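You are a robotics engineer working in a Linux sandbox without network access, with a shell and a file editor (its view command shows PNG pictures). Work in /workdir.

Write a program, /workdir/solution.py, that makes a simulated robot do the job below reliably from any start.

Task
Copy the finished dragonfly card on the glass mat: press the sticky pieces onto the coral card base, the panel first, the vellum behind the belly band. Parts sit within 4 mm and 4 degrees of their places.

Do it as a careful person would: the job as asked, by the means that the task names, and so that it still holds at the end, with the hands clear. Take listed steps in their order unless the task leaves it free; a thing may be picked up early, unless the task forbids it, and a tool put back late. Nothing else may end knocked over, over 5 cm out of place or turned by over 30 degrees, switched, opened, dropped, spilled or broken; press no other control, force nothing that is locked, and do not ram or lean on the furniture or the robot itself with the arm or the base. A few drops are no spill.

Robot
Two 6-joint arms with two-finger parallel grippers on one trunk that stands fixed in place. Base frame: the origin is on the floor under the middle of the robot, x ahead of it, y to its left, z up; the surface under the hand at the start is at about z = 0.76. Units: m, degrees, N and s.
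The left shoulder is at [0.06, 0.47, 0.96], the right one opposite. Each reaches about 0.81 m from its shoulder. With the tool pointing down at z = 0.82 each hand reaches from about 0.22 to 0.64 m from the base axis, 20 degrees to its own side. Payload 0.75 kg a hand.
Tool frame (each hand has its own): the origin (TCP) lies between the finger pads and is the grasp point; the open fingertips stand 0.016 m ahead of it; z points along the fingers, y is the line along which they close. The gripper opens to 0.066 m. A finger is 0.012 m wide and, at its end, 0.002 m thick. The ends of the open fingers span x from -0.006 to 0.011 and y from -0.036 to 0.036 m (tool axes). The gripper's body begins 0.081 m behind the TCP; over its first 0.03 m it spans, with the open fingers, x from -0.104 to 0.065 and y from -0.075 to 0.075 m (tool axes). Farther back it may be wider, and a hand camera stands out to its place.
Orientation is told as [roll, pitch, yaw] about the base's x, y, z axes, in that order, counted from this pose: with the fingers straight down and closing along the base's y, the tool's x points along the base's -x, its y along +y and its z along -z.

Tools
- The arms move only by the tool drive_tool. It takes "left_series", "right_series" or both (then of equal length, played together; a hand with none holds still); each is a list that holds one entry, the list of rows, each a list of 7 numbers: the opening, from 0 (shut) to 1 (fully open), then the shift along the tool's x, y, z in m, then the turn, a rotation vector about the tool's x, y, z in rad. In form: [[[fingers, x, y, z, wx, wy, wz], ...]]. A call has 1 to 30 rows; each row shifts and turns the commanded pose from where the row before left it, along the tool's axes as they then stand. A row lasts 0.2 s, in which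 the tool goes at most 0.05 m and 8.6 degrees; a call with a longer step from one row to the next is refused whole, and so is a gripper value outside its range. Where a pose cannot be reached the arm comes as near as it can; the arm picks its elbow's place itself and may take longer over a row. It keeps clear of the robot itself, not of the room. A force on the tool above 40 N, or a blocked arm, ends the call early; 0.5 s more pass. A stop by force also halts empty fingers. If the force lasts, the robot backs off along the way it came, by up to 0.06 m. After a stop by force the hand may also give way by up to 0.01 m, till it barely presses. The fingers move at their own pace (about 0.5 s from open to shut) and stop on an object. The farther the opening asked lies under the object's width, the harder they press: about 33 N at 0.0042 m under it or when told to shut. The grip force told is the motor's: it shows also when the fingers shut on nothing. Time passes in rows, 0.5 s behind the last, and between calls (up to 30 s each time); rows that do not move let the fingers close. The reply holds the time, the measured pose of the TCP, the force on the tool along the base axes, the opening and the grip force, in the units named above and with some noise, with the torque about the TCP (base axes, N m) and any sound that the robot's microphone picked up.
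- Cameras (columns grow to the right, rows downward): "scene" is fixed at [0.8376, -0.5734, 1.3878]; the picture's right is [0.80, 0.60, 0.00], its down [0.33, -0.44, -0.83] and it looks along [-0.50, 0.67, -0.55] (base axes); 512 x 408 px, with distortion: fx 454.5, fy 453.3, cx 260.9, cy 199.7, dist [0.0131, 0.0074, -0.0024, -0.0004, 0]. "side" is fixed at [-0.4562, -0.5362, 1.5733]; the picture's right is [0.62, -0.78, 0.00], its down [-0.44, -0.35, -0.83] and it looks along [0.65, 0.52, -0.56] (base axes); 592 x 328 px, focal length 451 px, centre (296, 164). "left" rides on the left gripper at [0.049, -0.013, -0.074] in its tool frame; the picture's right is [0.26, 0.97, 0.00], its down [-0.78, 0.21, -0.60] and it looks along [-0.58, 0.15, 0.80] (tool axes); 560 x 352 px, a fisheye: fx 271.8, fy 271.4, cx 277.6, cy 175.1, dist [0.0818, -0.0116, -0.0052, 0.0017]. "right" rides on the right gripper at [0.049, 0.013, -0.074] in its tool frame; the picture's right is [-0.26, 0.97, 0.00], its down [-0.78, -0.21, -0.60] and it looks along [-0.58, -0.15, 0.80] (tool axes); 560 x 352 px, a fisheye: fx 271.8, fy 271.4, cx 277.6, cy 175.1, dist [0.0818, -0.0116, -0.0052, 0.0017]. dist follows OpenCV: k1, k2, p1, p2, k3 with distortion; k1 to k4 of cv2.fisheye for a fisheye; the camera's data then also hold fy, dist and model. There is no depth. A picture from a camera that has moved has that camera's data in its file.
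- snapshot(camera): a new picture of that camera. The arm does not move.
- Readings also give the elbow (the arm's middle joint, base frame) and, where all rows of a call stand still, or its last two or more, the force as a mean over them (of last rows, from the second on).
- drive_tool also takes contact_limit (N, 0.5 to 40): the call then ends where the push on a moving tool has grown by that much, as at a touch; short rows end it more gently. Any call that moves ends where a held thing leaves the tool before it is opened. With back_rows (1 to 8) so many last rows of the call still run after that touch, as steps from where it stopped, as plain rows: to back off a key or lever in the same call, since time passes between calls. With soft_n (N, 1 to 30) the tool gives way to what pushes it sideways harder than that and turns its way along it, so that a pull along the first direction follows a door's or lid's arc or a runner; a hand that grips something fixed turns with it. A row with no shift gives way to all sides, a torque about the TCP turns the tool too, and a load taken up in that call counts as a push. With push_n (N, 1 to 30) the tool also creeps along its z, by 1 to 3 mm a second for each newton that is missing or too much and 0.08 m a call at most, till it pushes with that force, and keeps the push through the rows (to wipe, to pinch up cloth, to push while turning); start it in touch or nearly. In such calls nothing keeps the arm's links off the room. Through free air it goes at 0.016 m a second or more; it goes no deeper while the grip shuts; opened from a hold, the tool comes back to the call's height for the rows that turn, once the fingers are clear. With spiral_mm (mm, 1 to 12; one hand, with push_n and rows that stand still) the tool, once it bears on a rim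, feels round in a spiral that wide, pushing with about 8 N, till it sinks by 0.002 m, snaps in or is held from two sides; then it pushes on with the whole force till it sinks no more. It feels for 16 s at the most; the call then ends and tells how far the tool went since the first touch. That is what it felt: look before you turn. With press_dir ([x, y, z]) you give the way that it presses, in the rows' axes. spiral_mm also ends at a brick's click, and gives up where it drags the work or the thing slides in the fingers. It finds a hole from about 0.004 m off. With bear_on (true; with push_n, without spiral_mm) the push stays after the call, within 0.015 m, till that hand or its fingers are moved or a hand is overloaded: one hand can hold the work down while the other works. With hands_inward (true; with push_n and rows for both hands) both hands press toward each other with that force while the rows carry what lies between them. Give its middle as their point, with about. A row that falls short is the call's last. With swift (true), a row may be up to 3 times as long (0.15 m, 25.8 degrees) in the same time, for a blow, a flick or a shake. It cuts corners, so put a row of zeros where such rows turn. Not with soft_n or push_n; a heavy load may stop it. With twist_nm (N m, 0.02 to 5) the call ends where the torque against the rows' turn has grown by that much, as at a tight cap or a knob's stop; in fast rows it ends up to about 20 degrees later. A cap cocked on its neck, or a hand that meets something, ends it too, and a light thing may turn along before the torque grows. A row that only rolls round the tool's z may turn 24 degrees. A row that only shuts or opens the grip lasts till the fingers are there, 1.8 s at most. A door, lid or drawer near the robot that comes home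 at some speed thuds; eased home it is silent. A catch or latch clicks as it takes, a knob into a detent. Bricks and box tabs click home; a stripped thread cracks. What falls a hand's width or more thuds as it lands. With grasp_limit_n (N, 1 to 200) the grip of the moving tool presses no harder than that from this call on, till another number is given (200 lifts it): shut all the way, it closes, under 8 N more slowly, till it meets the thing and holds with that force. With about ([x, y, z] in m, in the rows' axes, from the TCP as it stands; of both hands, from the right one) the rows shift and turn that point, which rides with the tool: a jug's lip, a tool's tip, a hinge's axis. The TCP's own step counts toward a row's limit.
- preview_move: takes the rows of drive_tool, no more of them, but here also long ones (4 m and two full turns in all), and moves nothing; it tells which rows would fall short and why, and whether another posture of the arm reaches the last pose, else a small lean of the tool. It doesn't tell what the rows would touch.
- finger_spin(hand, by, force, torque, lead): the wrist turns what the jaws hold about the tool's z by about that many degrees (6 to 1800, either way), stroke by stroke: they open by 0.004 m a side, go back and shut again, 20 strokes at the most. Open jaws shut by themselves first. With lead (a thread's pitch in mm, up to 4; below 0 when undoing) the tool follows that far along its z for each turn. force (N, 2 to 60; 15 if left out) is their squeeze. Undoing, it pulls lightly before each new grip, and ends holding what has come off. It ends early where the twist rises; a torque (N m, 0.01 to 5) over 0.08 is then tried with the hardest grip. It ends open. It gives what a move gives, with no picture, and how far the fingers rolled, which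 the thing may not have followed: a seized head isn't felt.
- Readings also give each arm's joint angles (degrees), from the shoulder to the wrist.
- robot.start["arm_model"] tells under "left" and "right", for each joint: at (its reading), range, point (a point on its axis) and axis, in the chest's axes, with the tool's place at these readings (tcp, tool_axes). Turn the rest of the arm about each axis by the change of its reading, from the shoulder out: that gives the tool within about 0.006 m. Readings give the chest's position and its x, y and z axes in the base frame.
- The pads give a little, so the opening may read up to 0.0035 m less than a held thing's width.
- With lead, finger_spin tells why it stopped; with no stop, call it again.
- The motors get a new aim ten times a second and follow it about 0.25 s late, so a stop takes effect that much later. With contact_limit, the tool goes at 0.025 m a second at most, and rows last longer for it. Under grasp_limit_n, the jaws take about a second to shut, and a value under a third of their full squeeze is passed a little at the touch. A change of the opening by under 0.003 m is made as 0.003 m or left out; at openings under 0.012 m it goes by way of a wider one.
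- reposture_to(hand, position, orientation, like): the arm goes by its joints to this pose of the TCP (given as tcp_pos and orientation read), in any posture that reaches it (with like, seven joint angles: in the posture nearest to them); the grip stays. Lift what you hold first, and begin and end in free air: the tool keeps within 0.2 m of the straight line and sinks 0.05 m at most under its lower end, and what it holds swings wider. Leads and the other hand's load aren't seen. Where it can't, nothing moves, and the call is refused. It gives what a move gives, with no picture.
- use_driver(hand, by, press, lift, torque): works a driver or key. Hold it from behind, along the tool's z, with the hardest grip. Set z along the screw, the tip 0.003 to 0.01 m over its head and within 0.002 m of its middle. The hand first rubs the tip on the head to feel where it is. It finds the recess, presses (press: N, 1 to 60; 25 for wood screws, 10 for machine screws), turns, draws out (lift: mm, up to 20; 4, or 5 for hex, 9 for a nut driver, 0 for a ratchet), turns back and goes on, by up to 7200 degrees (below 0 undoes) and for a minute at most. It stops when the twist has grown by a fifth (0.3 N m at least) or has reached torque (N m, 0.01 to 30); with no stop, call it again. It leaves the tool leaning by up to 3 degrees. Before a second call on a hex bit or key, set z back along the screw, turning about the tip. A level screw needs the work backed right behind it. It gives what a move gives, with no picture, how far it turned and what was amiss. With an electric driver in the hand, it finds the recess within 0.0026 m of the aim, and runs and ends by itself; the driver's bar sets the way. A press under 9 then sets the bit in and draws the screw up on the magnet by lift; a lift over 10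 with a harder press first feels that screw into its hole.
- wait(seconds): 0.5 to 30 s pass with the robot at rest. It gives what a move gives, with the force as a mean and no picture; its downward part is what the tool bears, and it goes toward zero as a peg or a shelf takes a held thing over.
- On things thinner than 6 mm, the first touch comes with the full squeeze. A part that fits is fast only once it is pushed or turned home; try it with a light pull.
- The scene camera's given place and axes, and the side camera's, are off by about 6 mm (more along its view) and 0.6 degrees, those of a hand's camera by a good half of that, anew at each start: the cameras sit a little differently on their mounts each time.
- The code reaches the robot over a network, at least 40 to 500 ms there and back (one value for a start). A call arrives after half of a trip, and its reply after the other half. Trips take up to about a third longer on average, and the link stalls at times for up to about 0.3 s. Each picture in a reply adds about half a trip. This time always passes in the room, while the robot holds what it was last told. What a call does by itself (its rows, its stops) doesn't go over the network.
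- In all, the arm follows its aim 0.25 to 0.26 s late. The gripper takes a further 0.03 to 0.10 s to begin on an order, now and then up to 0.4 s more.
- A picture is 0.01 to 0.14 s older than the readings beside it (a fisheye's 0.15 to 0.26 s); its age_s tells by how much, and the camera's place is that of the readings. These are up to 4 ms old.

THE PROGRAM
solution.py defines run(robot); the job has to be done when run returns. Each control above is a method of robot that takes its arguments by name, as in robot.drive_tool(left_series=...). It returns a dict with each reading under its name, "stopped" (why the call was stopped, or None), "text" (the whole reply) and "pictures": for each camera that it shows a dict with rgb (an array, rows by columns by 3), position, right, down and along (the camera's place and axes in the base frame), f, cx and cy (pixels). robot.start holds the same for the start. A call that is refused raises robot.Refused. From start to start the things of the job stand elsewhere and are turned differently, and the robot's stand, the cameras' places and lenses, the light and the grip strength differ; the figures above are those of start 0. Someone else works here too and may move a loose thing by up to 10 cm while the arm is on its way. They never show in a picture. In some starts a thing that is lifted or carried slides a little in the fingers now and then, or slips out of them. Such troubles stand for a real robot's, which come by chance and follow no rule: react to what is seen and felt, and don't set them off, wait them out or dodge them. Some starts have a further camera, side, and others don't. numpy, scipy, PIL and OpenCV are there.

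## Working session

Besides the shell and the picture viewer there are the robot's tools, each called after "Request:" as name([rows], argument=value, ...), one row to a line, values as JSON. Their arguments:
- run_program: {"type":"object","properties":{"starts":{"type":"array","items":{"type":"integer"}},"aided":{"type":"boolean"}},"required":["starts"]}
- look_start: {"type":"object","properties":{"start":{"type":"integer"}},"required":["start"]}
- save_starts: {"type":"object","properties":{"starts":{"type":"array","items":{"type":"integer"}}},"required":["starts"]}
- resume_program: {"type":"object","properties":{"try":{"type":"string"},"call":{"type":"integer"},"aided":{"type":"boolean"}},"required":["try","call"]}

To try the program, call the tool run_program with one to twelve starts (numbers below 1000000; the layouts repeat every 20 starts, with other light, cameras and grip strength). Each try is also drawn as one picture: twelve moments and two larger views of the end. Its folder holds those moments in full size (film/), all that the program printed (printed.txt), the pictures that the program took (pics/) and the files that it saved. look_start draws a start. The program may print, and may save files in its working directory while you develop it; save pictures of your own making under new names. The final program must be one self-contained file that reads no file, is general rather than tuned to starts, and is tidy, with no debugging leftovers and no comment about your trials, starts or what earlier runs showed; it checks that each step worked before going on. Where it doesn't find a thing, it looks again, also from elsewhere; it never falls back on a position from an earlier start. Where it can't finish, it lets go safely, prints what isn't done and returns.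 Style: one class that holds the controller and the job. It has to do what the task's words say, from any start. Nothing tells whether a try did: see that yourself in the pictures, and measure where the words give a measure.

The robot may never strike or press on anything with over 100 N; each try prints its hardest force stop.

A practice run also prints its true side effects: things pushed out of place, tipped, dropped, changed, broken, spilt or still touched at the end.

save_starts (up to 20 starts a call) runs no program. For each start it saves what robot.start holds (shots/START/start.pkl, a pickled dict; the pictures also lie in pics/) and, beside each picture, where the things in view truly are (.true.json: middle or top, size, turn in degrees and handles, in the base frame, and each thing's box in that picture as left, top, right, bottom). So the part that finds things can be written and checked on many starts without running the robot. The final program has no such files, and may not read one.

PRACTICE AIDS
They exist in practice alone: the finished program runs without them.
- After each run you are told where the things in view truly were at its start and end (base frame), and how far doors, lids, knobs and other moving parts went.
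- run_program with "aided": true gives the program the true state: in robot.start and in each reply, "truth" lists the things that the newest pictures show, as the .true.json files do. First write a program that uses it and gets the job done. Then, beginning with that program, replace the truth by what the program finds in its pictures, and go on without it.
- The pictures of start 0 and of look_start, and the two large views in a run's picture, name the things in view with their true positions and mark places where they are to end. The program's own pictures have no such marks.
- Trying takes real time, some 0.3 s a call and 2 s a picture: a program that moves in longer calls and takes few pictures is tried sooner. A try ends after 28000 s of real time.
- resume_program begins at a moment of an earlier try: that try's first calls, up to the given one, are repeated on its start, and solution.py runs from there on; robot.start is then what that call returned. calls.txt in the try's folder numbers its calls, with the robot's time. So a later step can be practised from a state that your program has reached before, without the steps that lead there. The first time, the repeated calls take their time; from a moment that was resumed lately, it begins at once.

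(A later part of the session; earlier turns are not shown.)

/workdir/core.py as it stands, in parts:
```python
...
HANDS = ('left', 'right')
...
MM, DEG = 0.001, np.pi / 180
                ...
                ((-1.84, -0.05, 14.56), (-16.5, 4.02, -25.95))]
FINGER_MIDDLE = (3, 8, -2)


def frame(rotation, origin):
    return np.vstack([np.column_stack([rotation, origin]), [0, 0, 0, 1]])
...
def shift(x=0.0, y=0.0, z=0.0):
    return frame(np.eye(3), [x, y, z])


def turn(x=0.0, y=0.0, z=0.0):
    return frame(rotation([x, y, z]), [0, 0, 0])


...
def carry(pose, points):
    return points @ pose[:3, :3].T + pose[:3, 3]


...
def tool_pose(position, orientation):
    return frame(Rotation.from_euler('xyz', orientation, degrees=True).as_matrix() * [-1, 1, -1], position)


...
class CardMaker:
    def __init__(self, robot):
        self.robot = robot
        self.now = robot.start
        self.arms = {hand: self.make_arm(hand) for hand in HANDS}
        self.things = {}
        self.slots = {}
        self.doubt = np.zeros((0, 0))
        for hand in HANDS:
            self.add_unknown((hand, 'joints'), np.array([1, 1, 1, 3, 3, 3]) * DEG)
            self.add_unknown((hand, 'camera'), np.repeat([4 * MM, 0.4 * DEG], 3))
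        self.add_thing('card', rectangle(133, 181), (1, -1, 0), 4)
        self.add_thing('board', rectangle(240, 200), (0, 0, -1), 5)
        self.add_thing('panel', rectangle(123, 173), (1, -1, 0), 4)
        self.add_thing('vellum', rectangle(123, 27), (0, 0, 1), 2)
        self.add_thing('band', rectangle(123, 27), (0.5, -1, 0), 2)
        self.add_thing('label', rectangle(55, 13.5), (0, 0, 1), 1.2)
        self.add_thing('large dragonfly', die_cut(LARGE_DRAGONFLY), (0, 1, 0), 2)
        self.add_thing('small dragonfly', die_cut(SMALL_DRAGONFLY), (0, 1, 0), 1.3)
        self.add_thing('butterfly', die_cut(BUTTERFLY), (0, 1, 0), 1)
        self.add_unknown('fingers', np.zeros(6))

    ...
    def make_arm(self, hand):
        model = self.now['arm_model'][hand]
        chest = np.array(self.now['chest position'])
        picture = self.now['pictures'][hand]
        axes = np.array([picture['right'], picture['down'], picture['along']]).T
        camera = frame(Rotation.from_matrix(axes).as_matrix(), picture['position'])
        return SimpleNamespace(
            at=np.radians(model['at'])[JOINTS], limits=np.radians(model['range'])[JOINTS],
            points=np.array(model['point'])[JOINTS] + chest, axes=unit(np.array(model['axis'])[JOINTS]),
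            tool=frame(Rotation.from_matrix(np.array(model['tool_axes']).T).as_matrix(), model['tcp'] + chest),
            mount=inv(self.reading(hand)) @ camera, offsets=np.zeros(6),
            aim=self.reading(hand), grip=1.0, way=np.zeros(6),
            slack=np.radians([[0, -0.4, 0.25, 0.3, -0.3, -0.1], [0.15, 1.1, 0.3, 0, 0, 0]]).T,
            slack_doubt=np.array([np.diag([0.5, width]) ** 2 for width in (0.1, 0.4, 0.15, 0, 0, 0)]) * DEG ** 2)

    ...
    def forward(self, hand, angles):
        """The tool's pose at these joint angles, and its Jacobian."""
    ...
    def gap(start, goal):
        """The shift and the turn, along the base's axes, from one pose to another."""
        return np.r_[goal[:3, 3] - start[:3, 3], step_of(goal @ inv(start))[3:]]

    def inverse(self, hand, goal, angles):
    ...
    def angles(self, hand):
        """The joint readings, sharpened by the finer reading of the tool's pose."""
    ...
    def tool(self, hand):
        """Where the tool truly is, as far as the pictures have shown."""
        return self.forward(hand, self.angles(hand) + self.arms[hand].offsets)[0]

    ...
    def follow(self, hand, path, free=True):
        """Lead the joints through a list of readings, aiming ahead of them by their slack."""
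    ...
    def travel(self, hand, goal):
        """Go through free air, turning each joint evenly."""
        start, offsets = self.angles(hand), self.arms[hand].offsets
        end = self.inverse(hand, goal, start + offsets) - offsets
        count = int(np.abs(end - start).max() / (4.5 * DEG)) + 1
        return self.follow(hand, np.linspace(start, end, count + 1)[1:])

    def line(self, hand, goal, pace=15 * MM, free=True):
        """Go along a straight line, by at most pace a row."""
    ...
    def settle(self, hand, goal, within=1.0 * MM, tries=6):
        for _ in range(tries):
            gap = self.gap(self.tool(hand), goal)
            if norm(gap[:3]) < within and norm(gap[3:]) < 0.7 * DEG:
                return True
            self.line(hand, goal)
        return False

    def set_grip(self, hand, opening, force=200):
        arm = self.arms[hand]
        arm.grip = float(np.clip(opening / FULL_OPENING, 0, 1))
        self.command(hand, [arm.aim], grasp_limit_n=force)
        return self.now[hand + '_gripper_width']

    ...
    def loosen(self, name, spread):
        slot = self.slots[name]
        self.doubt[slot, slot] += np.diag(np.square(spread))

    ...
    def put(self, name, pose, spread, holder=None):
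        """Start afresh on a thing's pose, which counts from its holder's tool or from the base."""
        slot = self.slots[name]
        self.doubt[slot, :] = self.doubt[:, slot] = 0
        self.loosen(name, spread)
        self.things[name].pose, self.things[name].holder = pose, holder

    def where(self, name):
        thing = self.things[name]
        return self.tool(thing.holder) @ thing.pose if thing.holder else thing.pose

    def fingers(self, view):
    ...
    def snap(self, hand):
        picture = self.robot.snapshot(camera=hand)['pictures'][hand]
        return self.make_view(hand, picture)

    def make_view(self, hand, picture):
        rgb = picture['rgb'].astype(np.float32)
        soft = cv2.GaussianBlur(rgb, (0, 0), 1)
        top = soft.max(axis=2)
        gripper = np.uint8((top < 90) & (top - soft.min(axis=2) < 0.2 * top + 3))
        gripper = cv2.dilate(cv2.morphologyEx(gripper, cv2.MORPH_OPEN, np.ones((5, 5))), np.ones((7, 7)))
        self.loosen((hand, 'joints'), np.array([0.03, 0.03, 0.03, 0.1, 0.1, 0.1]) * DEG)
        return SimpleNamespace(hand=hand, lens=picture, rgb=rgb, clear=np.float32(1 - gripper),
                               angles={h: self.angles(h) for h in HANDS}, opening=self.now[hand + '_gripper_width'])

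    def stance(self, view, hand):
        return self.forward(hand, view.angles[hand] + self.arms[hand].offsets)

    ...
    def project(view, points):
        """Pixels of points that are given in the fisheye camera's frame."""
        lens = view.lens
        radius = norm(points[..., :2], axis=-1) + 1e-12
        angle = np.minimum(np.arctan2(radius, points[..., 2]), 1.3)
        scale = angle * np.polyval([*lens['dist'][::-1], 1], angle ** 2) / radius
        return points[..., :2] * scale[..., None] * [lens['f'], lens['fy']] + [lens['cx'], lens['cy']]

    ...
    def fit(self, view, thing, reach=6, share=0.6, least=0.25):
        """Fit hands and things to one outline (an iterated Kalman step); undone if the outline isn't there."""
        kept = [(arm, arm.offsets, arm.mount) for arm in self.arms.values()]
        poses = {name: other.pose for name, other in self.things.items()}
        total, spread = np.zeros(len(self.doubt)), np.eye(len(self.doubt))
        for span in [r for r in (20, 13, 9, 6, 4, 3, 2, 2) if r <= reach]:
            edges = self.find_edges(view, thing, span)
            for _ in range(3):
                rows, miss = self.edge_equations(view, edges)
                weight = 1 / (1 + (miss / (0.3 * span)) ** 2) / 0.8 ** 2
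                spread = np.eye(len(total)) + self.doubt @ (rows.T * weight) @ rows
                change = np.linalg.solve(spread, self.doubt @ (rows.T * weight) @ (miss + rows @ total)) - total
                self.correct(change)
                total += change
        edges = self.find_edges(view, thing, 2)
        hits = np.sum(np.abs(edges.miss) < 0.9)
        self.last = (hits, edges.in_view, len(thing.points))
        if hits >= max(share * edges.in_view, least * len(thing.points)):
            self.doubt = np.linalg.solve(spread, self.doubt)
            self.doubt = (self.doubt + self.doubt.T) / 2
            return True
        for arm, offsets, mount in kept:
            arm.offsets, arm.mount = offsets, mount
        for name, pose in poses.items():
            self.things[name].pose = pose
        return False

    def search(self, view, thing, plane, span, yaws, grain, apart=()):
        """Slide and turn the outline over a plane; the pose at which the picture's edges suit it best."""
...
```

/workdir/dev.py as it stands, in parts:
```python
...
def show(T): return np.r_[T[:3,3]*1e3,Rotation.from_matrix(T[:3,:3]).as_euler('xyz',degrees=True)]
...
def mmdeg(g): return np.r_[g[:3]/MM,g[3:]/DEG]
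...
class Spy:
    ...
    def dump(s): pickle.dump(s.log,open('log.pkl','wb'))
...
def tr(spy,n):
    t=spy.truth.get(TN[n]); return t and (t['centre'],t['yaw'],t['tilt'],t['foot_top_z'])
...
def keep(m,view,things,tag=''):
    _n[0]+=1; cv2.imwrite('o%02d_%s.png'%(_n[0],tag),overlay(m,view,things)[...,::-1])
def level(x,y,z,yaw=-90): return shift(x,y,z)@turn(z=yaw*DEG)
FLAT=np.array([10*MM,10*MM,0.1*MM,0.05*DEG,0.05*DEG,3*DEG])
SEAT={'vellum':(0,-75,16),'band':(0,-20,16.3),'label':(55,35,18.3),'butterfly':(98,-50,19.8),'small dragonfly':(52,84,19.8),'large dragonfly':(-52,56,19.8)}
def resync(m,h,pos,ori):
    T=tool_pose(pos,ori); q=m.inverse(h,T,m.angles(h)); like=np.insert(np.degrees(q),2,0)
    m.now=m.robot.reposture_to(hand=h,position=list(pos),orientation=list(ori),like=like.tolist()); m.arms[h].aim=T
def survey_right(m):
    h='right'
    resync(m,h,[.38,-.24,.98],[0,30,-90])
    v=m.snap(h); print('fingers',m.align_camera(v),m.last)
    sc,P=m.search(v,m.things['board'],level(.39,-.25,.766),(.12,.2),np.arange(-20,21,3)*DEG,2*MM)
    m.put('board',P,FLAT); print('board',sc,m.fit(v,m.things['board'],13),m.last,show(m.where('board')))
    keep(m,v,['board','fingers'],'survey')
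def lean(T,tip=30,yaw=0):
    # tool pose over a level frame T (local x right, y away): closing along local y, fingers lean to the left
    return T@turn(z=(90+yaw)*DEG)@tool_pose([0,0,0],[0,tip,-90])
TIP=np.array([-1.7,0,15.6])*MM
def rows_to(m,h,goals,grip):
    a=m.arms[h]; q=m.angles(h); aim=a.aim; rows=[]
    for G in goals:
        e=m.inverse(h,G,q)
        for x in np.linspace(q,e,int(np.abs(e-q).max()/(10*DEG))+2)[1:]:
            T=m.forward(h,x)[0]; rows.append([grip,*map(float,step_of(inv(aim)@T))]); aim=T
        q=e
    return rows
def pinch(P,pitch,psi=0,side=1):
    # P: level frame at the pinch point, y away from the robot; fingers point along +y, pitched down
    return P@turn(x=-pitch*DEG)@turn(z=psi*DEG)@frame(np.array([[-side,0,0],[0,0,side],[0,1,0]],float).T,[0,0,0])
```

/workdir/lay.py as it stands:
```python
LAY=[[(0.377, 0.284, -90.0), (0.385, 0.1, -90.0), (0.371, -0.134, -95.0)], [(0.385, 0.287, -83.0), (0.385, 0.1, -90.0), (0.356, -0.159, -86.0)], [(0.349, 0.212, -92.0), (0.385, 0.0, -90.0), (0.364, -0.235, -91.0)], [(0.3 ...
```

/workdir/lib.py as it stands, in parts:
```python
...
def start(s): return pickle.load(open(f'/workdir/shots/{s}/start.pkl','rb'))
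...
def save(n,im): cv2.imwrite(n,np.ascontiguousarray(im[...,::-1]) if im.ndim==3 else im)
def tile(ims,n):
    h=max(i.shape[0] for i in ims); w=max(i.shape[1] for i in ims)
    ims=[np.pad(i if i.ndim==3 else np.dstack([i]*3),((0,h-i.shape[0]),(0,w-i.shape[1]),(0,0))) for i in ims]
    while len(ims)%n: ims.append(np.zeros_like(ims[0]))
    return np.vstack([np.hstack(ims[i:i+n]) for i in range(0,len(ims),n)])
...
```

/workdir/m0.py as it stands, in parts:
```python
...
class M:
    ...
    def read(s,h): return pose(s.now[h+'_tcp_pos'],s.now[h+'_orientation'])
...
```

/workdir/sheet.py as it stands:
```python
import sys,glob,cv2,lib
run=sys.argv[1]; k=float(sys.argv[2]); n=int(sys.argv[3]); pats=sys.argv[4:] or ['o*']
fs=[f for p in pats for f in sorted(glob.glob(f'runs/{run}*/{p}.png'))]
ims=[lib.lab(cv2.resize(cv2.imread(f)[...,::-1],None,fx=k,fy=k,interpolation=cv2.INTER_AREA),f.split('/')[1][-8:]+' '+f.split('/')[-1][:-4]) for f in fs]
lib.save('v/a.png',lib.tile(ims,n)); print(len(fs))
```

View /workdir/v/a.png

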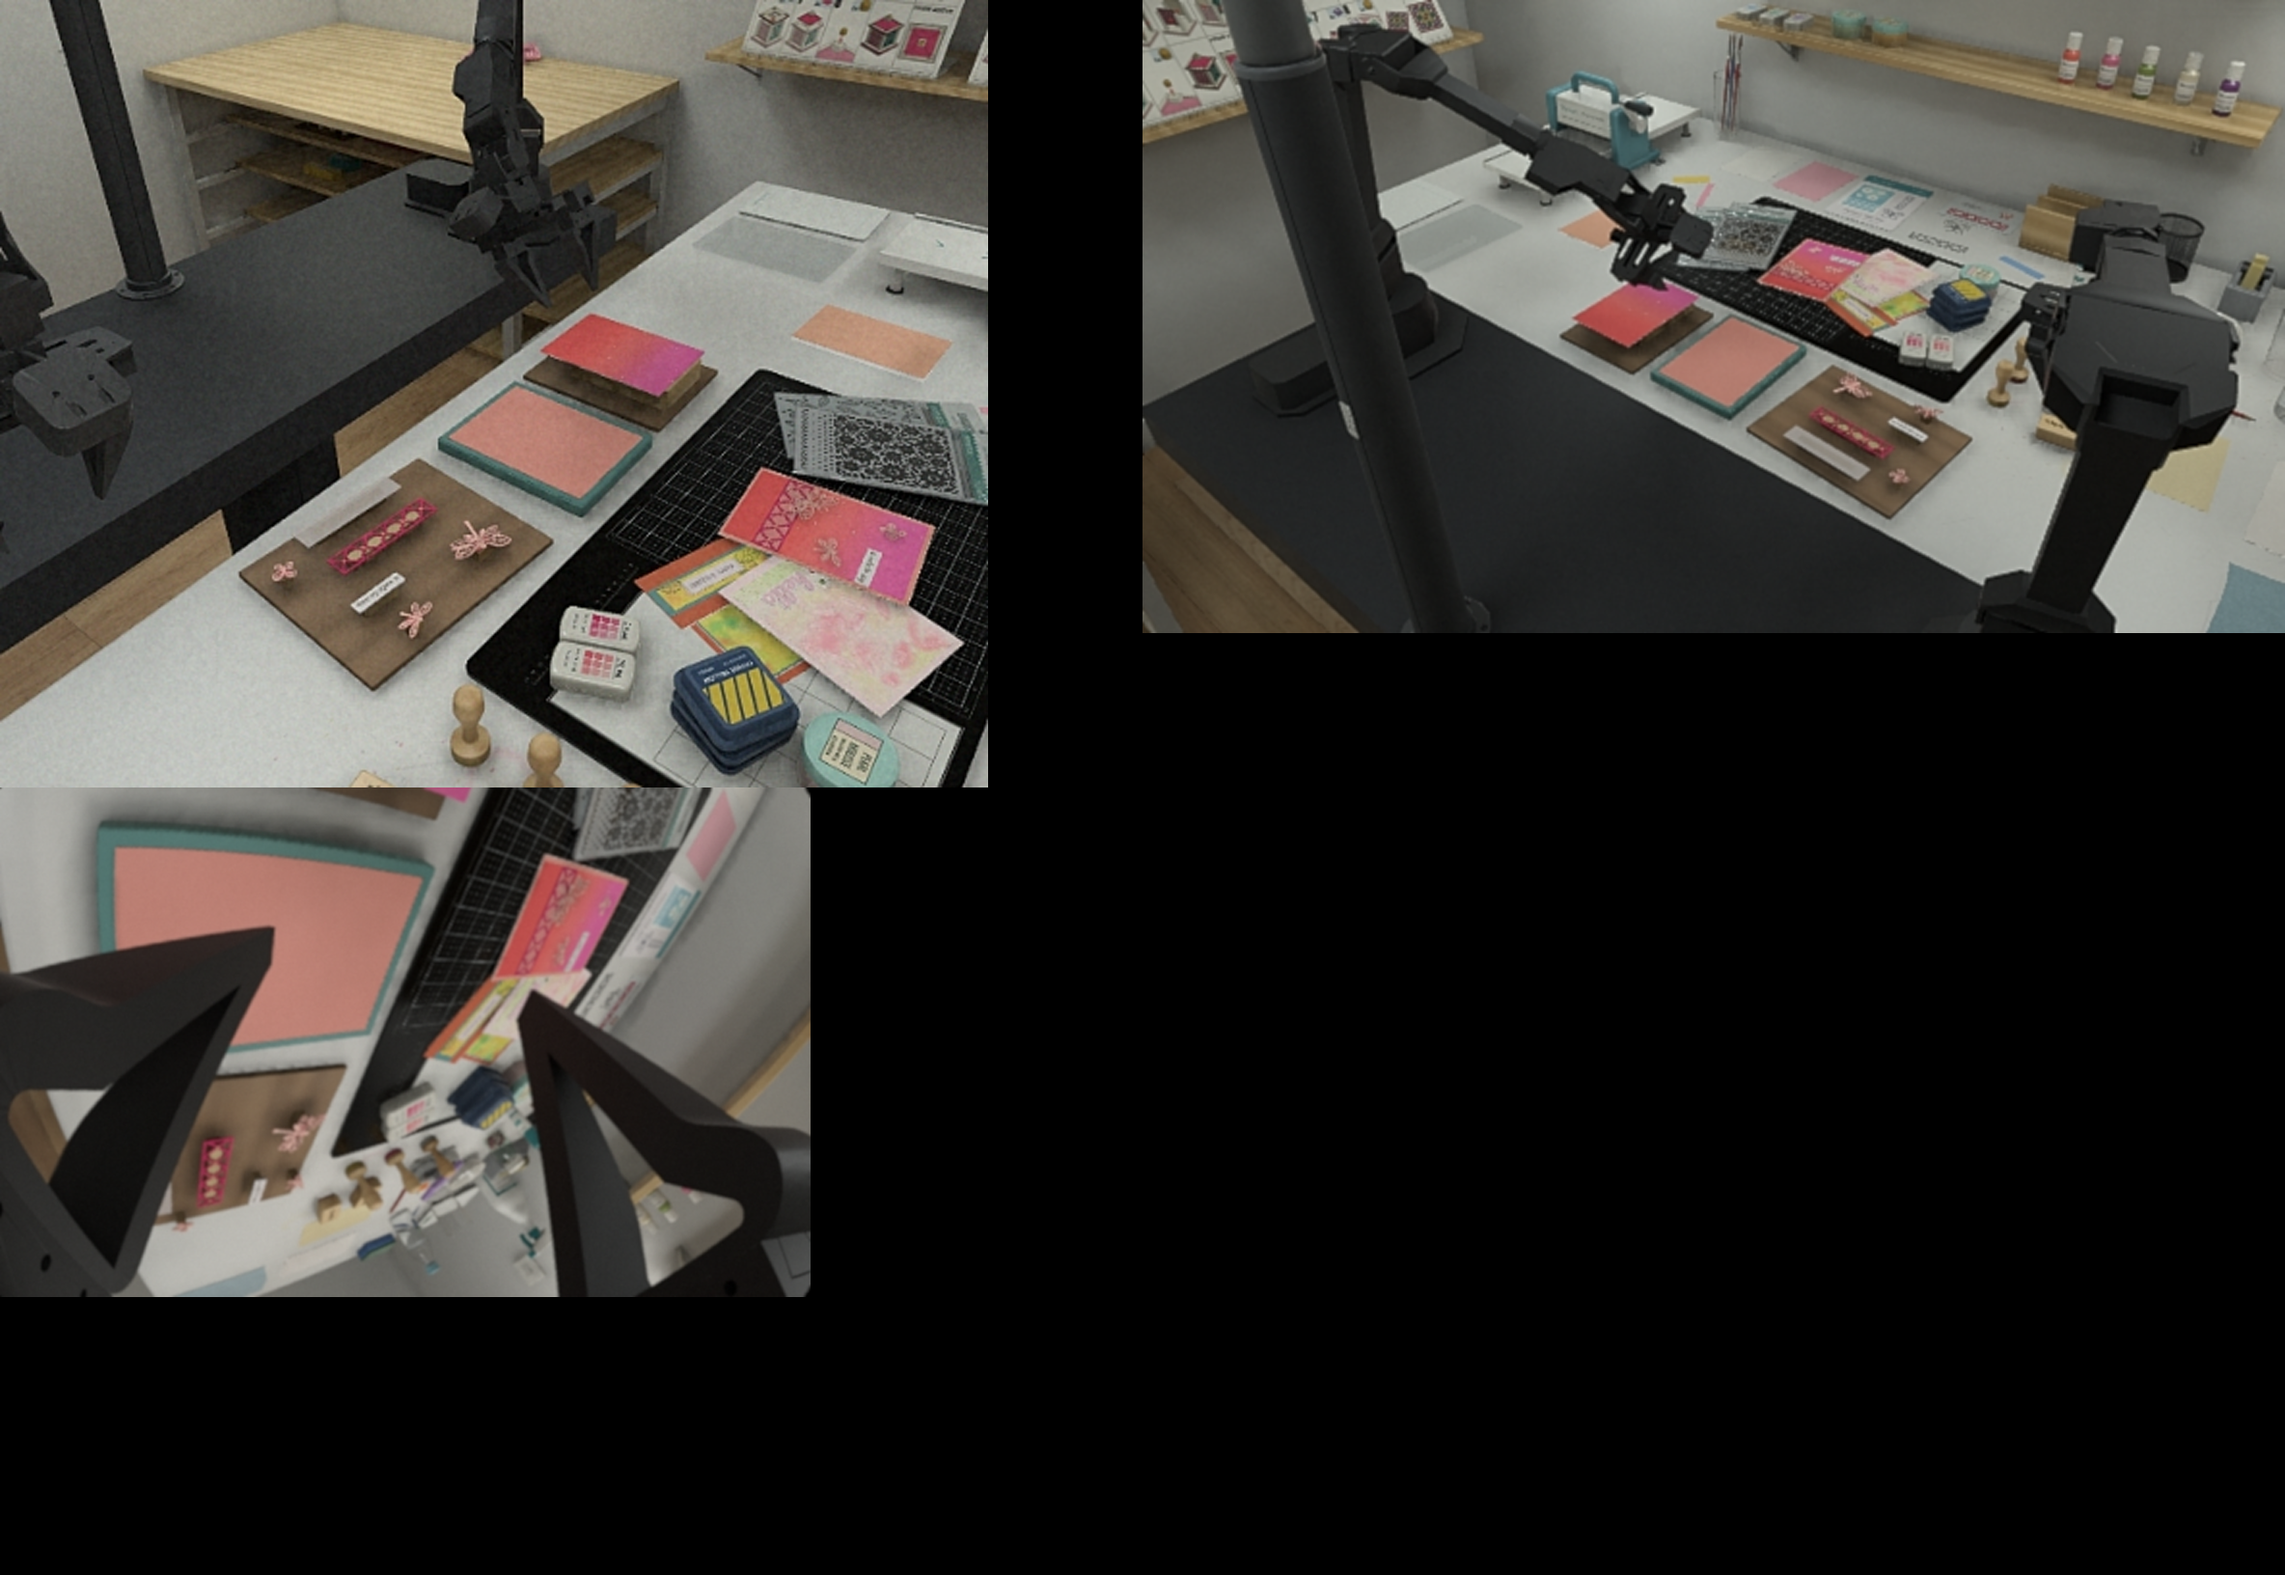

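```bash
cd /workdir && cat > t11.py <<'EOF'
exec(open('core.py').read()+open('dev.py').read())
import sys,glob
L=pickle.load(open(glob.glob(f'runs/{sys.argv[1]}*/log.pkl')[0],'rb')); m=CardMaker(SimpleNamespace(start=L[0][2])); h='right'
X=[];Y=[]
for n,kw,r,st in L:
    if n!='drive_tool' or h+'_series' not in kw: continue
    m.now=r; q=m.angles(h); aim=st[h]['aim']; qa=m.inverse(h,aim,q); T,J=m.forward(h,q)
    tau=J.T@np.r_[r.get(h+'_mean force',r[h+'_ft_force']),r[h+'_wrist_torque']]
    X.append(np.degrees(qa-q));Y.append(tau); print(len(kw[h+'_series'][0]),X[-1],st[h]['way'],tau,np.degrees(st[h]['slack'][:3]).ravel())
X=np.array(X);Y=np.array(Y)
for j in range(6): print(j,np.polyfit(X[:,j],Y[:,j],1),np.corrcoef(X[:,j],Y[:,j])[0,1])
EOF
python t11.py 010; python - <<'EOF'
exec(open('/workdir/core.py').read()+open('/workdir/dev.py').read())
import lib
for run in ('006','007','008'):
  L=pickle.load(open(f'/workdir/runs/{run}_start0/log.pkl','rb')); m=CardMaker(SimpleNamespace(start=lib.start(0)))
  for h in HANDS:
    X=[];Y=[]
    for t,c,r in L:
        if c is None or h+'_tcp_pos' not in r or not isinstance(c,dict): continue
        m.now=r; q=m.angles(h)
        try: qa=m.inverse(h,np.array(c[h]),q)
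        except Exception as e: continue
        T,J=m.forward(h,q); X.append(np.degrees(qa-q)); Y.append(J.T@np.r_[r[h+'_ft_force'],r[h+'_wrist_torque']])
    X=np.array(X);Y=np.array(Y)
    if len(X)>10: print(run,h,len(X),[np.r_[np.polyfit(X[:,j],Y[:,j],1),np.corrcoef(X[:,j],Y[:,j])[0,1]] for j in range(6)])
EOF
```

```text
7 [ 0.11  0.05 -0.05  0.57 -0.4   0.06] [ 1.  1.  1.  1. -1.  1.] [ 0.11 -1.99 -1.3   0.17  0.13 -0.08] [ 0.    0.15 -0.4   1.1   0.25  0.3 ]
4 [ 0.14  0.11 -1.01  0.16  0.01  0.09] [ 1.  1. -1.  1. -1.  1.] [ 0.65 -0.54  2.52 -0.34  1.66 -0.05] [-0.04  0.15 -0.83  0.89 -0.29  0.25]
6 [-0.13 -1.95 -0.21  0.31  0.32 -0.26] [-1. -1.  1.  1.  1. -1.] [-0.78  1.07 -2.79  0.28 -2.03 -0.06] [-0.01  0.15 -0.79  0.89 -0.59  0.41]
1 [-0.04 -1.86 -0.27  0.3  -0.03 -0.27] [-1. -1.  1.  1.  1. -1.] [-0.3   1.48 -0.93  0.11 -1.14  0.02] [ 0.01  0.14 -0.94  1.01 -0.61  0.4 ]
3 [-0.42  0.18 -0.17  0.49  0.15 -0.8 ] [-1.  1.  1.  1. -1. -1.] [ 0.26 -2.09 -1.4   0.34  0.23 -0.04] [ 0.01  0.14 -0.94  1.01 -0.61  0.4 ]
2 [-0.34  0.11 -0.17  0.4   0.1  -0.6 ] [-1.  1.  1.  1. -1. -1.] [ 0.2  -1.97 -1.36  0.31  0.27 -0.04] [-0.15  0.18 -0.88  1.06 -0.59  0.4 ]
4 [-0.23 -0.06  0.02  0.42 -0.04 -0.55] [-1.  1.  1.  1. -1. -1.] [ 0.38 -1.68 -0.74  0.16  0.46 -0.07] [-0.16  0.18 -0.9   1.04 -0.58  0.41]
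1 [-0.19 -0.16 -0.01 -0.08 -0.02 -0.22] [-1.  1.  1.  1. -1. -1.] [ 0.07 -1.84 -0.76  0.23  0.05  0.02] [-0.16  0.18 -0.99  1.02 -0.48  0.42]
8 [-0.11 -2.3  -0.53  0.36  0.13 -0.2 ] [-1. -1. -1. -1.  1.  1.] [-0.    3.27  1.99 -0.41 -0.28  0.05] [-0.16  0.18 -0.99  1.02 -0.48  0.42]
0 [0.07 0.08] 0.03329604780423248
1 [-1.76 -1.63] -0.9446777452629923
2 [-4.17 -1.65] -0.7957763252818013
3 [0.27 0.01] 0.18578677436688118
4 [-2.04 -0.02] -0.3865992005218625
5 [ 0.   -0.03] 0.003405805160025391
008 left 37 [array([ 0.29, -0.1 ,  0.13]), array([-0.1 ,  0.25, -0.13]), array([-4.52, -1.62, -0.79]), array([0.15, 0.09, 0.26]), array([-0.06, -0.55, -0.01]), array([-0.02, -0.01, -0.1 ])]
008 right 37 [array([-0.13,  0.05, -0.03]), array([-1.02,  0.04, -0.72]), array([-4.27,  0.84, -0.64]), array([-0.08, -0.  , -0.18]), array([1.64, 0.36, 0.27]), array([0.02, 0.  , 0.19])]
```

```bash
cd /workdir && python - <<'EOF'
s=open('core.py').read()
s=s.replace("""FINGER_MIDDLE = (3, 8, -2)
""","""FINGER_MIDDLE = (3, 8, -2)
FINGER_SHADOW = [(8.5, 2, 15.9), (8.5, 0, 15.9), (-1.7, 0, 15.5), (-16.5, 4, -26), (-31, 8, -66), (-60, 8, -100),
                 (-60, 90, -100), (22, 90, -35), (22, 27, -30), (15.5, 18, -22)]
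""")
a=s.index("        rgb = picture['rgb'].astype"); b=s.index("    def stance")
s=s[:a]+'''        view = SimpleNamespace(hand=hand, lens=picture, rgb=picture['rgb'].astype(np.float32),
                               angles={h: self.angles(h) for h in HANDS}, opening=self.now[hand + '_gripper_width'])
        hidden = np.zeros(view.rgb.shape[:2], np.uint8)
        corners = np.array(FINGER_SHADOW) * MM + [0, view.opening / 2, 0]
        ring = np.linspace(corners, np.roll(corners, -1, axis=0), 8, axis=1).reshape(-1, 3)
        for side in ([1, 1, 1], [1, -1, 1]):
            cv2.fillPoly(hidden, [np.int32(self.project(view, carry(inv(self.arms[hand].mount), ring * side)) + 0.5)], 1)
        view.clear = np.float32(1 - cv2.dilate(hidden, np.ones((5, 5))))
        self.loosen((hand, 'joints'), np.array([0.03, 0.03, 0.03, 0.1, 0.1, 0.1]) * DEG)
        return view

'''+s[b:]
s=s.replace("np.radians([[0, -0.4, 0.25, 0.3, -0.3, -0.1], [0.15, 1.1, 0.3, 0, 0, 0]])","np.radians([[0, -0.95, -0.55, 0, 0, 0], [0.15, 1.05, 0.33, 0, 0, 0]])")
open('core.py','w').write(s)
EOF
cat >> dev.py <<'EOF'
def load(run):
    import glob
    L=pickle.load(open(glob.glob(f'/workdir/runs/{run}*/log.pkl' if '_' not in run else f'/workdir/runs/{run}/log.pkl')[0],'rb')); return L,CardMaker(SimpleNamespace(start=L[0][2]))
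def restore(m,L,i,j=None):
    m.now=[r for n,k,r,s in L[:i+1] if 'left_tcp_pos' in r][-1]; st=L[i if j is None else j][3]
    for h,a in m.arms.items():
        for k,v in st[h].items(): setattr(a,k,v.copy())
    for n,(p,hd) in st['things'].items(): m.things[n].pose=p.copy(); m.things[n].holder=hd
    if L[i][0]=='snapshot' and L[i][1]['camera'] in HANDS:
        h=L[i][1]['camera']; return m.make_view(h,L[i][2]['pictures'][h])
def snaps(L): return [i for i,l in enumerate(L) if l[0]=='snapshot']
EOF
cat > t12.py <<'EOF'
exec(open('core.py').read()+open('dev.py').read())
import lib
L,m=load('010'); ims=[]
for i in np.array(snaps(L))[[2,4,6,7]]:
    v=restore(m,L,i); im=v.lens['rgb'].copy(); im[v.clear<.5,2]=160; ims.append(im)
lib.save('v/a.png',lib.tile(ims,2))
EOF
python t12.py
```

```text
(no output)
```

View /workdir/v/a.png

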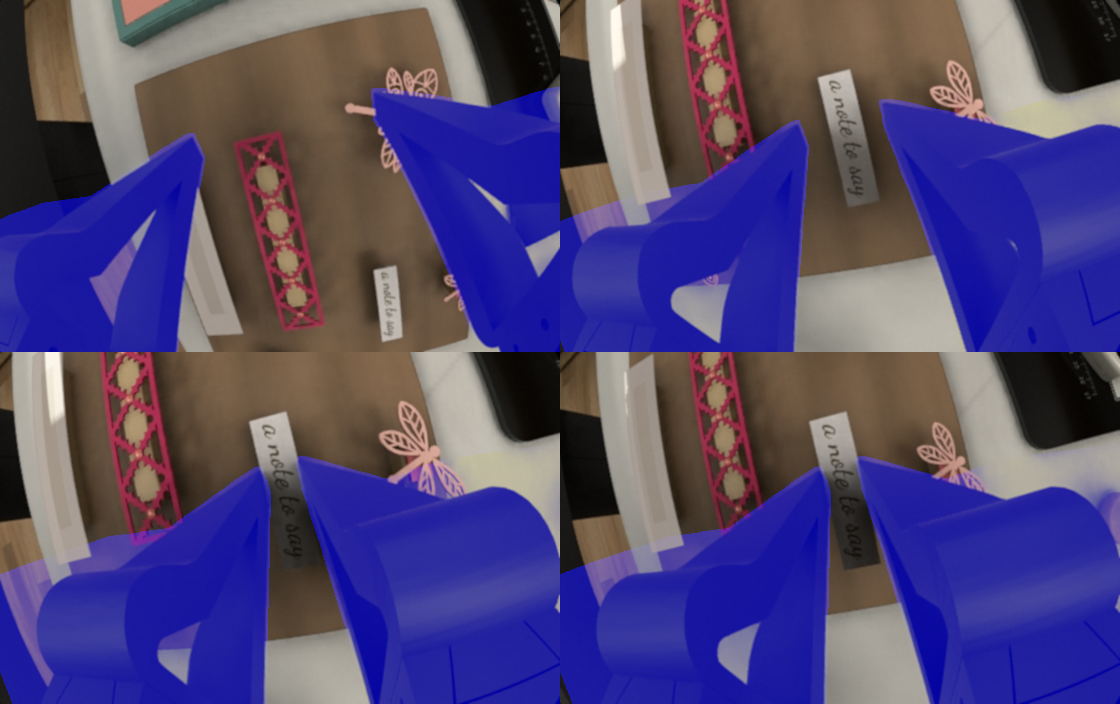

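```bash
cd /workdir && cat >> dev.py <<'EOF'
STIFF=np.array([43,130,227,10,37,10.])
def push(m,h,force,tipv=TIP,hold=3):
    a=m.arms[h]; q=m.angles(h); T,J=m.forward(h,q+a.offsets); F=np.array([0,0,-force]); dq=J.T@np.r_[F,np.cross(T[:3,:3]@tipv,F)]/STIFF
    m.follow(h,[q+dq*k for k in (.33,.66,1)]+[q+dq]*hold,free=False)
    print(' push',force,np.degrees(dq),'moved',mmdeg(m.gap(T,m.tool(h))),m.now.get(h+'_mean force'))
def survey_card(m,h='right'):
    m.travel(h,tool_pose([.40,.0,.96],[0,30,-90])); v=m.snap(h); m.fit(v,m.fingers(v),4)
    sc,P=m.search(v,m.things['card'],level(.40,0,.778),(.08,.16),np.arange(-9,10,3)*DEG,2*MM)
    m.put('card',P,FLAT); print('card',sc,m.fit(v,m.things['card'],13),m.last,show(m.where('card'))); keep(m,v,['card'],'card')
def tipat(P,tip=30,yaw=0): return lean(P,tip,yaw)@shift(*-TIP)
def flat(P):
    return shift(*P[:3,3])@turn(z=np.arctan2(P[1,0],P[0,0]))
def grasp(m,n,opening,depth,force,off=(0,0),yaw=0,tip=30,look=True):
    h='right'; m.set_grip(h,opening); G=lambda dz:tipat(flat(m.where(n))@shift(off[0]*MM,off[1]*MM,dz),tip,yaw)
    m.line(h,G(.03),25*MM); m.line(h,G(.012))
    v=m.snap(h); ok=m.fit(v,m.things[n],6); print(n,'hover',ok,m.last,show(m.where(n)))
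    if look: keep(m,v,['fingers',n],'hover')
    m.settle(h,G(.008)); m.line(h,G(-depth),4*MM); m.settle(h,G(-depth),tries=2); print(' down',mmdeg(m.gap(G(-depth),m.tool(h))))
    w=m.set_grip(h,0,force); print(' grip',w,m.now[h+'_grasp_force'])
    m.put(n,inv(m.tool(h))@m.where(n),FLAT*[.2,.2,5,40,40,1],h)
    m.line(h,shift(z=.025)@m.tool(h),5*MM)
    v=m.snap(h); ok=m.fit(v,m.things[n],9); print(' lifted',ok,m.last,show(m.where(n)),m.now[h+'_gripper_width'],tr(m.robot,n))
    if look: keep(m,v,['fingers',n],'lift')
    return ok
def lay(m,n,goal,opening,gap):
    h='right'; G=lambda dz:goal()@shift(z=dz)@inv(m.things[n].pose)
    m.line(h,G(.03),25*MM); m.line(h,G(.012)); v=m.snap(h); print(' over',m.fit(v,m.things['card'],6),m.last,m.fit(v,m.things[n],4),m.last); keep(m,v,['card',n],'over')
    m.settle(h,G(.008)); m.line(h,G(gap),3*MM); print(' down',mmdeg(m.gap(G(gap),m.tool(h))))
    m.set_grip(h,opening); m.put(n,goal(),FLAT*[.3,.3,5,1,1,1]); m.line(h,shift(z=.025)@m.tool(h),5*MM)
    v=m.snap(h); m.fit(v,m.things['card'],4); print(' laid',m.fit(v,m.things[n],9),m.last,show(inv(goal())@m.where(n)),tr(m.robot,n)); keep(m,v,['card',n],'laid')
def press(m,P,force,tip=30,yaw=0):
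    h='right'; m.set_grip(h,0,5); G=lambda dz:tipat(P@shift(z=dz),tip,yaw)
    m.line(h,G(.012),25*MM); m.settle(h,G(.005)); m.line(h,G(-.002),2*MM,free=False); print(' touch',mmdeg(m.gap(G(0),m.tool(h))),m.now.get(h+'_mean force'))
    push(m,h,force); m.line(h,G(.02),5*MM)
EOF
cat > e9.py <<'EOF'
def run(robot):
    spy=Spy(robot); m=CardMaker(spy); spy.m=m; h='right'
    try:
        resync(m,'left',[.33,.36,1.0],[0,0,0])
        survey_right(m); survey_card(m)
        m.travel(h,lean(m.where('board')@shift(0,0,.12))); v=m.snap(h); m.fit(v,m.things['board'],13)
        n='label'; m.put(n,m.where('board')@shift(*np.array(SEAT[n])*MM),FLAT*[.1,.1,2,1,1,.5])
        grasp(m,n,.03,.0025,3)
        goal=lambda:m.where('card')@shift(.034,.0,.003)
        lay(m,n,goal,.022,0)
        for force in (0,1,3,6,12):
            if force: press(m,flat(m.where(n)),force)
            if not grasp(m,n,.024,.0023,2,look=False): break
            lay(m,n,goal,.022,0)
        m.line(h,shift(y=-.25,z=.1)@m.tool(h),30*MM)
        h='left'; m.set_grip(h,.015)
        m.travel(h,pinch(level(.36,.18,.93),55))
        def ok(T):
            try: r=robot.preview_move(left_series=[rows_to(m,h,[T],m.arms[h].grip)])
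            except (robot.Refused,RuntimeError) as e: return False
            return 'every row is in reach' in r['text']
        def least(P,psi,side=1):
            lo,hi=20,68
            if not ok(pinch(P,hi,psi,side)): return 99
            while hi-lo>3:
                mid=(lo+hi)/2
                if ok(pinch(P,mid,psi,side)): hi=mid
                else: lo=mid
            return hi
        print('place',[least(level(x,y,.782)@shift(y=-.0865+.002),0) for x,y in ((.385,.1),(.385,-.1))])
        print('pick',[least(level(l[0],l[1],.795,l[2])@shift(y=-.0865+.002),0) for l in (LAY[i][0] for i in (0,2,3,15,19))])
    finally: spy.dump()
EOF
cat core.py dev.py lay.py e9.py > solution.py
```

```text
(no output)
```

Request:
run_program(starts=[0], aided=true)

```text
start 0: the program ran to its end; ended at 83 s after 68 calls; force stops 0; side effects: none; picture: runs/012_start0/film.png
truly, at the start (base frame, m): embossed coral panel middle [0.377, 0.284, 0.799], turned -90.0 degrees; vellum strip middle [0.296, -0.127, 0.782], turned -95.0 degrees; pearled belly band middle [0.351, -0.132, 0.783], turned -95.0 degrees; sentiment label middle [0.401, -0.192, 0.783], turned -95.0 degrees; die-cut butterfly middle [0.312, -0.227, 0.784], turned -95.0 degrees; small dragonfly middle [0.45, -0.194, 0.784], turned -95.0 degrees; large dragonfly middle [0.432, -0.088, 0.784], turned -95.0 degrees; topper board middle [0.371, -0.134, 0.771], turned -95.0 degrees; coral card base middle [0.385, 0.1, 0.777], turned -90.0 degrees; card platform middle [0.385, 0.1, 0.769], turned -90.0 degrees; yellow blending tool middle [0.56, -0.255, 0.796], turned -90.0 degrees; pink dye pad lid middle [0.586, -0.105, 0.778], turned -67.0 degrees; pink dye ink pad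 middle [0.586, -0.105, 0.773], turned -67.0 degrees; coral dye pad lid middle [0.602, -0.143, 0.778], turned -67.0 degrees; panel board middle [0.377, 0.284, 0.779], turned -90.0 degrees; coral dye ink pad middle [0.602, -0.143, 0.773], turned -67.0 degrees
truly, at the end (base frame, m): embossed coral panel middle [0.377, 0.284, 0.799], turned -90.0 degrees; vellum strip middle [0.297, -0.127, 0.782], turned -95.0 degrees; pearled belly band middle [0.36, -0.135, 0.78], turned -95.0 degrees; sentiment label middle [0.383, -0.08, 0.769], turned -104.0 degrees; die-cut butterfly middle [0.312, -0.227, 0.784], turned -95.0 degrees; small dragonfly middle [0.45, -0.194, 0.784], turned -95.0 degrees; large dragonfly middle [0.432, -0.088, 0.784], turned -95.0 degrees; coral card base middle [0.385, 0.1, 0.777], turned -90.0 degrees; card platform middle [0.385, 0.1, 0.769], turned -90.0 degrees; panel board middle [0.377, 0.284, 0.779], turned -90.0 degrees; wooden stamp middle [0.535, -0.355, 0.772], turned -82.0 degrees; yellow blending tool middle [0.56, -0.255, 0.796], turned -90.0 degrees; topper board middle [0.371, -0.134, 0.771], turned -95.0 degrees; wooden stamp middle [0.6, -0.34, 0.772], turned -96.0 degrees; pink blending tool middle [0.63, -0.255, 0.796], turned -90.0 degrees; cream card panel middle [0.595, -0.485, 0.76], turned -87.0 degrees
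truly, parts that move: orange card flap turns from 0 (shut) to 178 (open) degrees: -0 at the start, -0 to -0 on the way, -0 at the end
fingers True (np.int64(92), np.int64(102), 102)
board 0.31685870885849 True (np.int64(88), np.int64(89), 176) [ 363.54 -134.17  766.      0.      0.    -95.11]
card 0.2810670733451843 False (np.int64(56), np.int64(139), 156) [376. -48. 778.   0.   0. -90.]
label hover True (np.int64(110), np.int64(113), 113) [ 403.23 -193.35  784.48   -0.     -0.    -95.45]
 down [ 0.41 -0.53 -0.39 -0.04  0.17 -0.06]
 grip 0.0131 4.0
 lifted False (np.int64(38), np.int64(73), 113) [ 403.99 -193.85  810.72    0.28    0.11  -95.49] 0.0131 ([0.402, -0.193, 0.81], -96.0, 0, [0.808, 0.811])
 over False (np.int64(2), np.int64(44), 156) False (np.int64(42), np.int64(73), 113)
 down [ 0.48  0.21  4.99  0.06  0.01 -0.01]
 laid False (np.int64(39), np.int64(113), 113) [0. 0. 0. 0. 0. 0.] ([0.383, -0.08, 0.769], -105.0, 0, [0.768, 0.771])
label hover False (np.int64(23), np.int64(113), 113) [376. -82. 781.   0.   0. -90.]
 down [-0.43  1.46  4.34  0.37  0.35 -0.36]
 grip 0.0 7.7
 lifted False (np.int64(4), np.int64(49), 113) [378.73 -81.5  804.63   0.29   0.19 -90.14] 0.0 ([0.383, -0.08, 0.769], -104.0, 0, [0.768, 0.771])
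place [38.0, 38.0]
pick [59.0, 99, 68, 62.0, 99]
```

```bash
cd /workdir && python sheet.py 012 .6 3
```

```text
6
```

View /workdir/v/a.png

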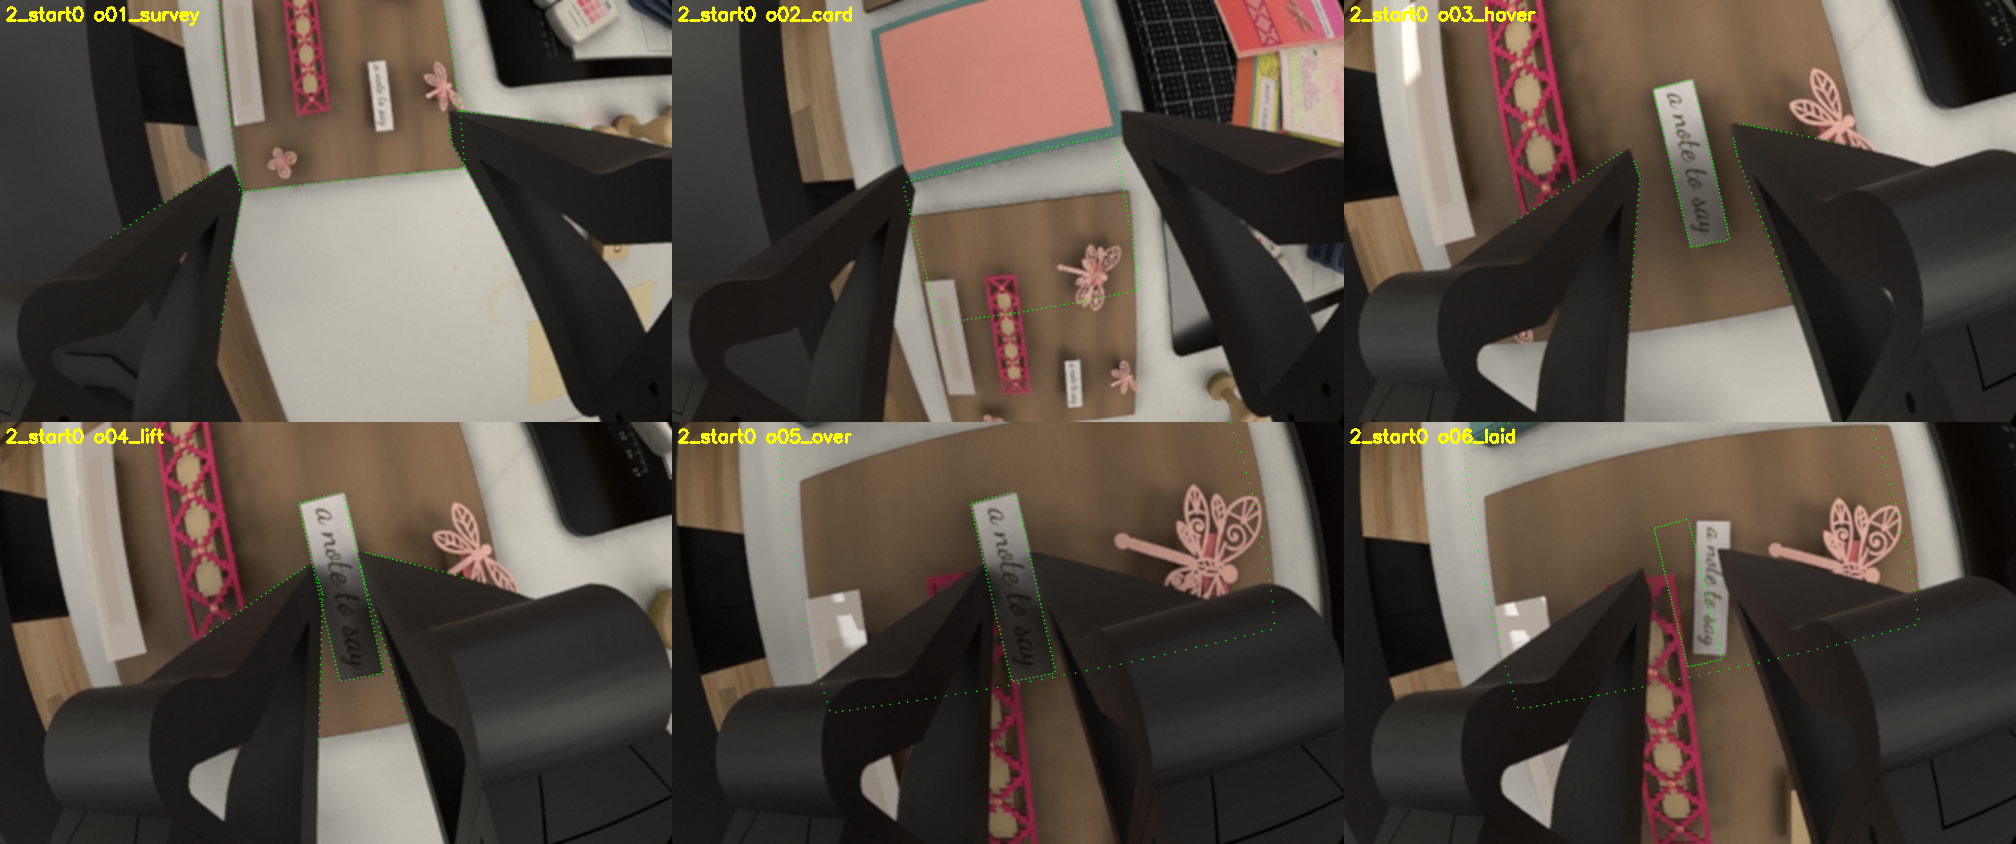

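```bash
cd /workdir && sed -i "s/(.12,.2),np.arange/(.2,.1),np.arange/; s/(.08,.16),np.arange/(.16,.08),np.arange/" dev.py && sed -i "s/rectangle(55, 13.5), (0, 0, 1)/rectangle(55, 13.5), (-0.75, 0.5, 0.5)/; s/        self.last = (hits, edges.in_view, len(thing.points))/        self.last = (int(hits), int(edges.in_view), len(thing.points))/" core.py && python - <<'EOF'
s=open('/workdir/e9.py').read()
a=s.index("        m.line(h,shift(y=-.25"); b=s.index("    finally")
open('/workdir/e9.py','w').write(s[:a]+s[b:])
EOF
cat core.py dev.py lay.py e9.py > solution.py
```

```text
(no output)
```

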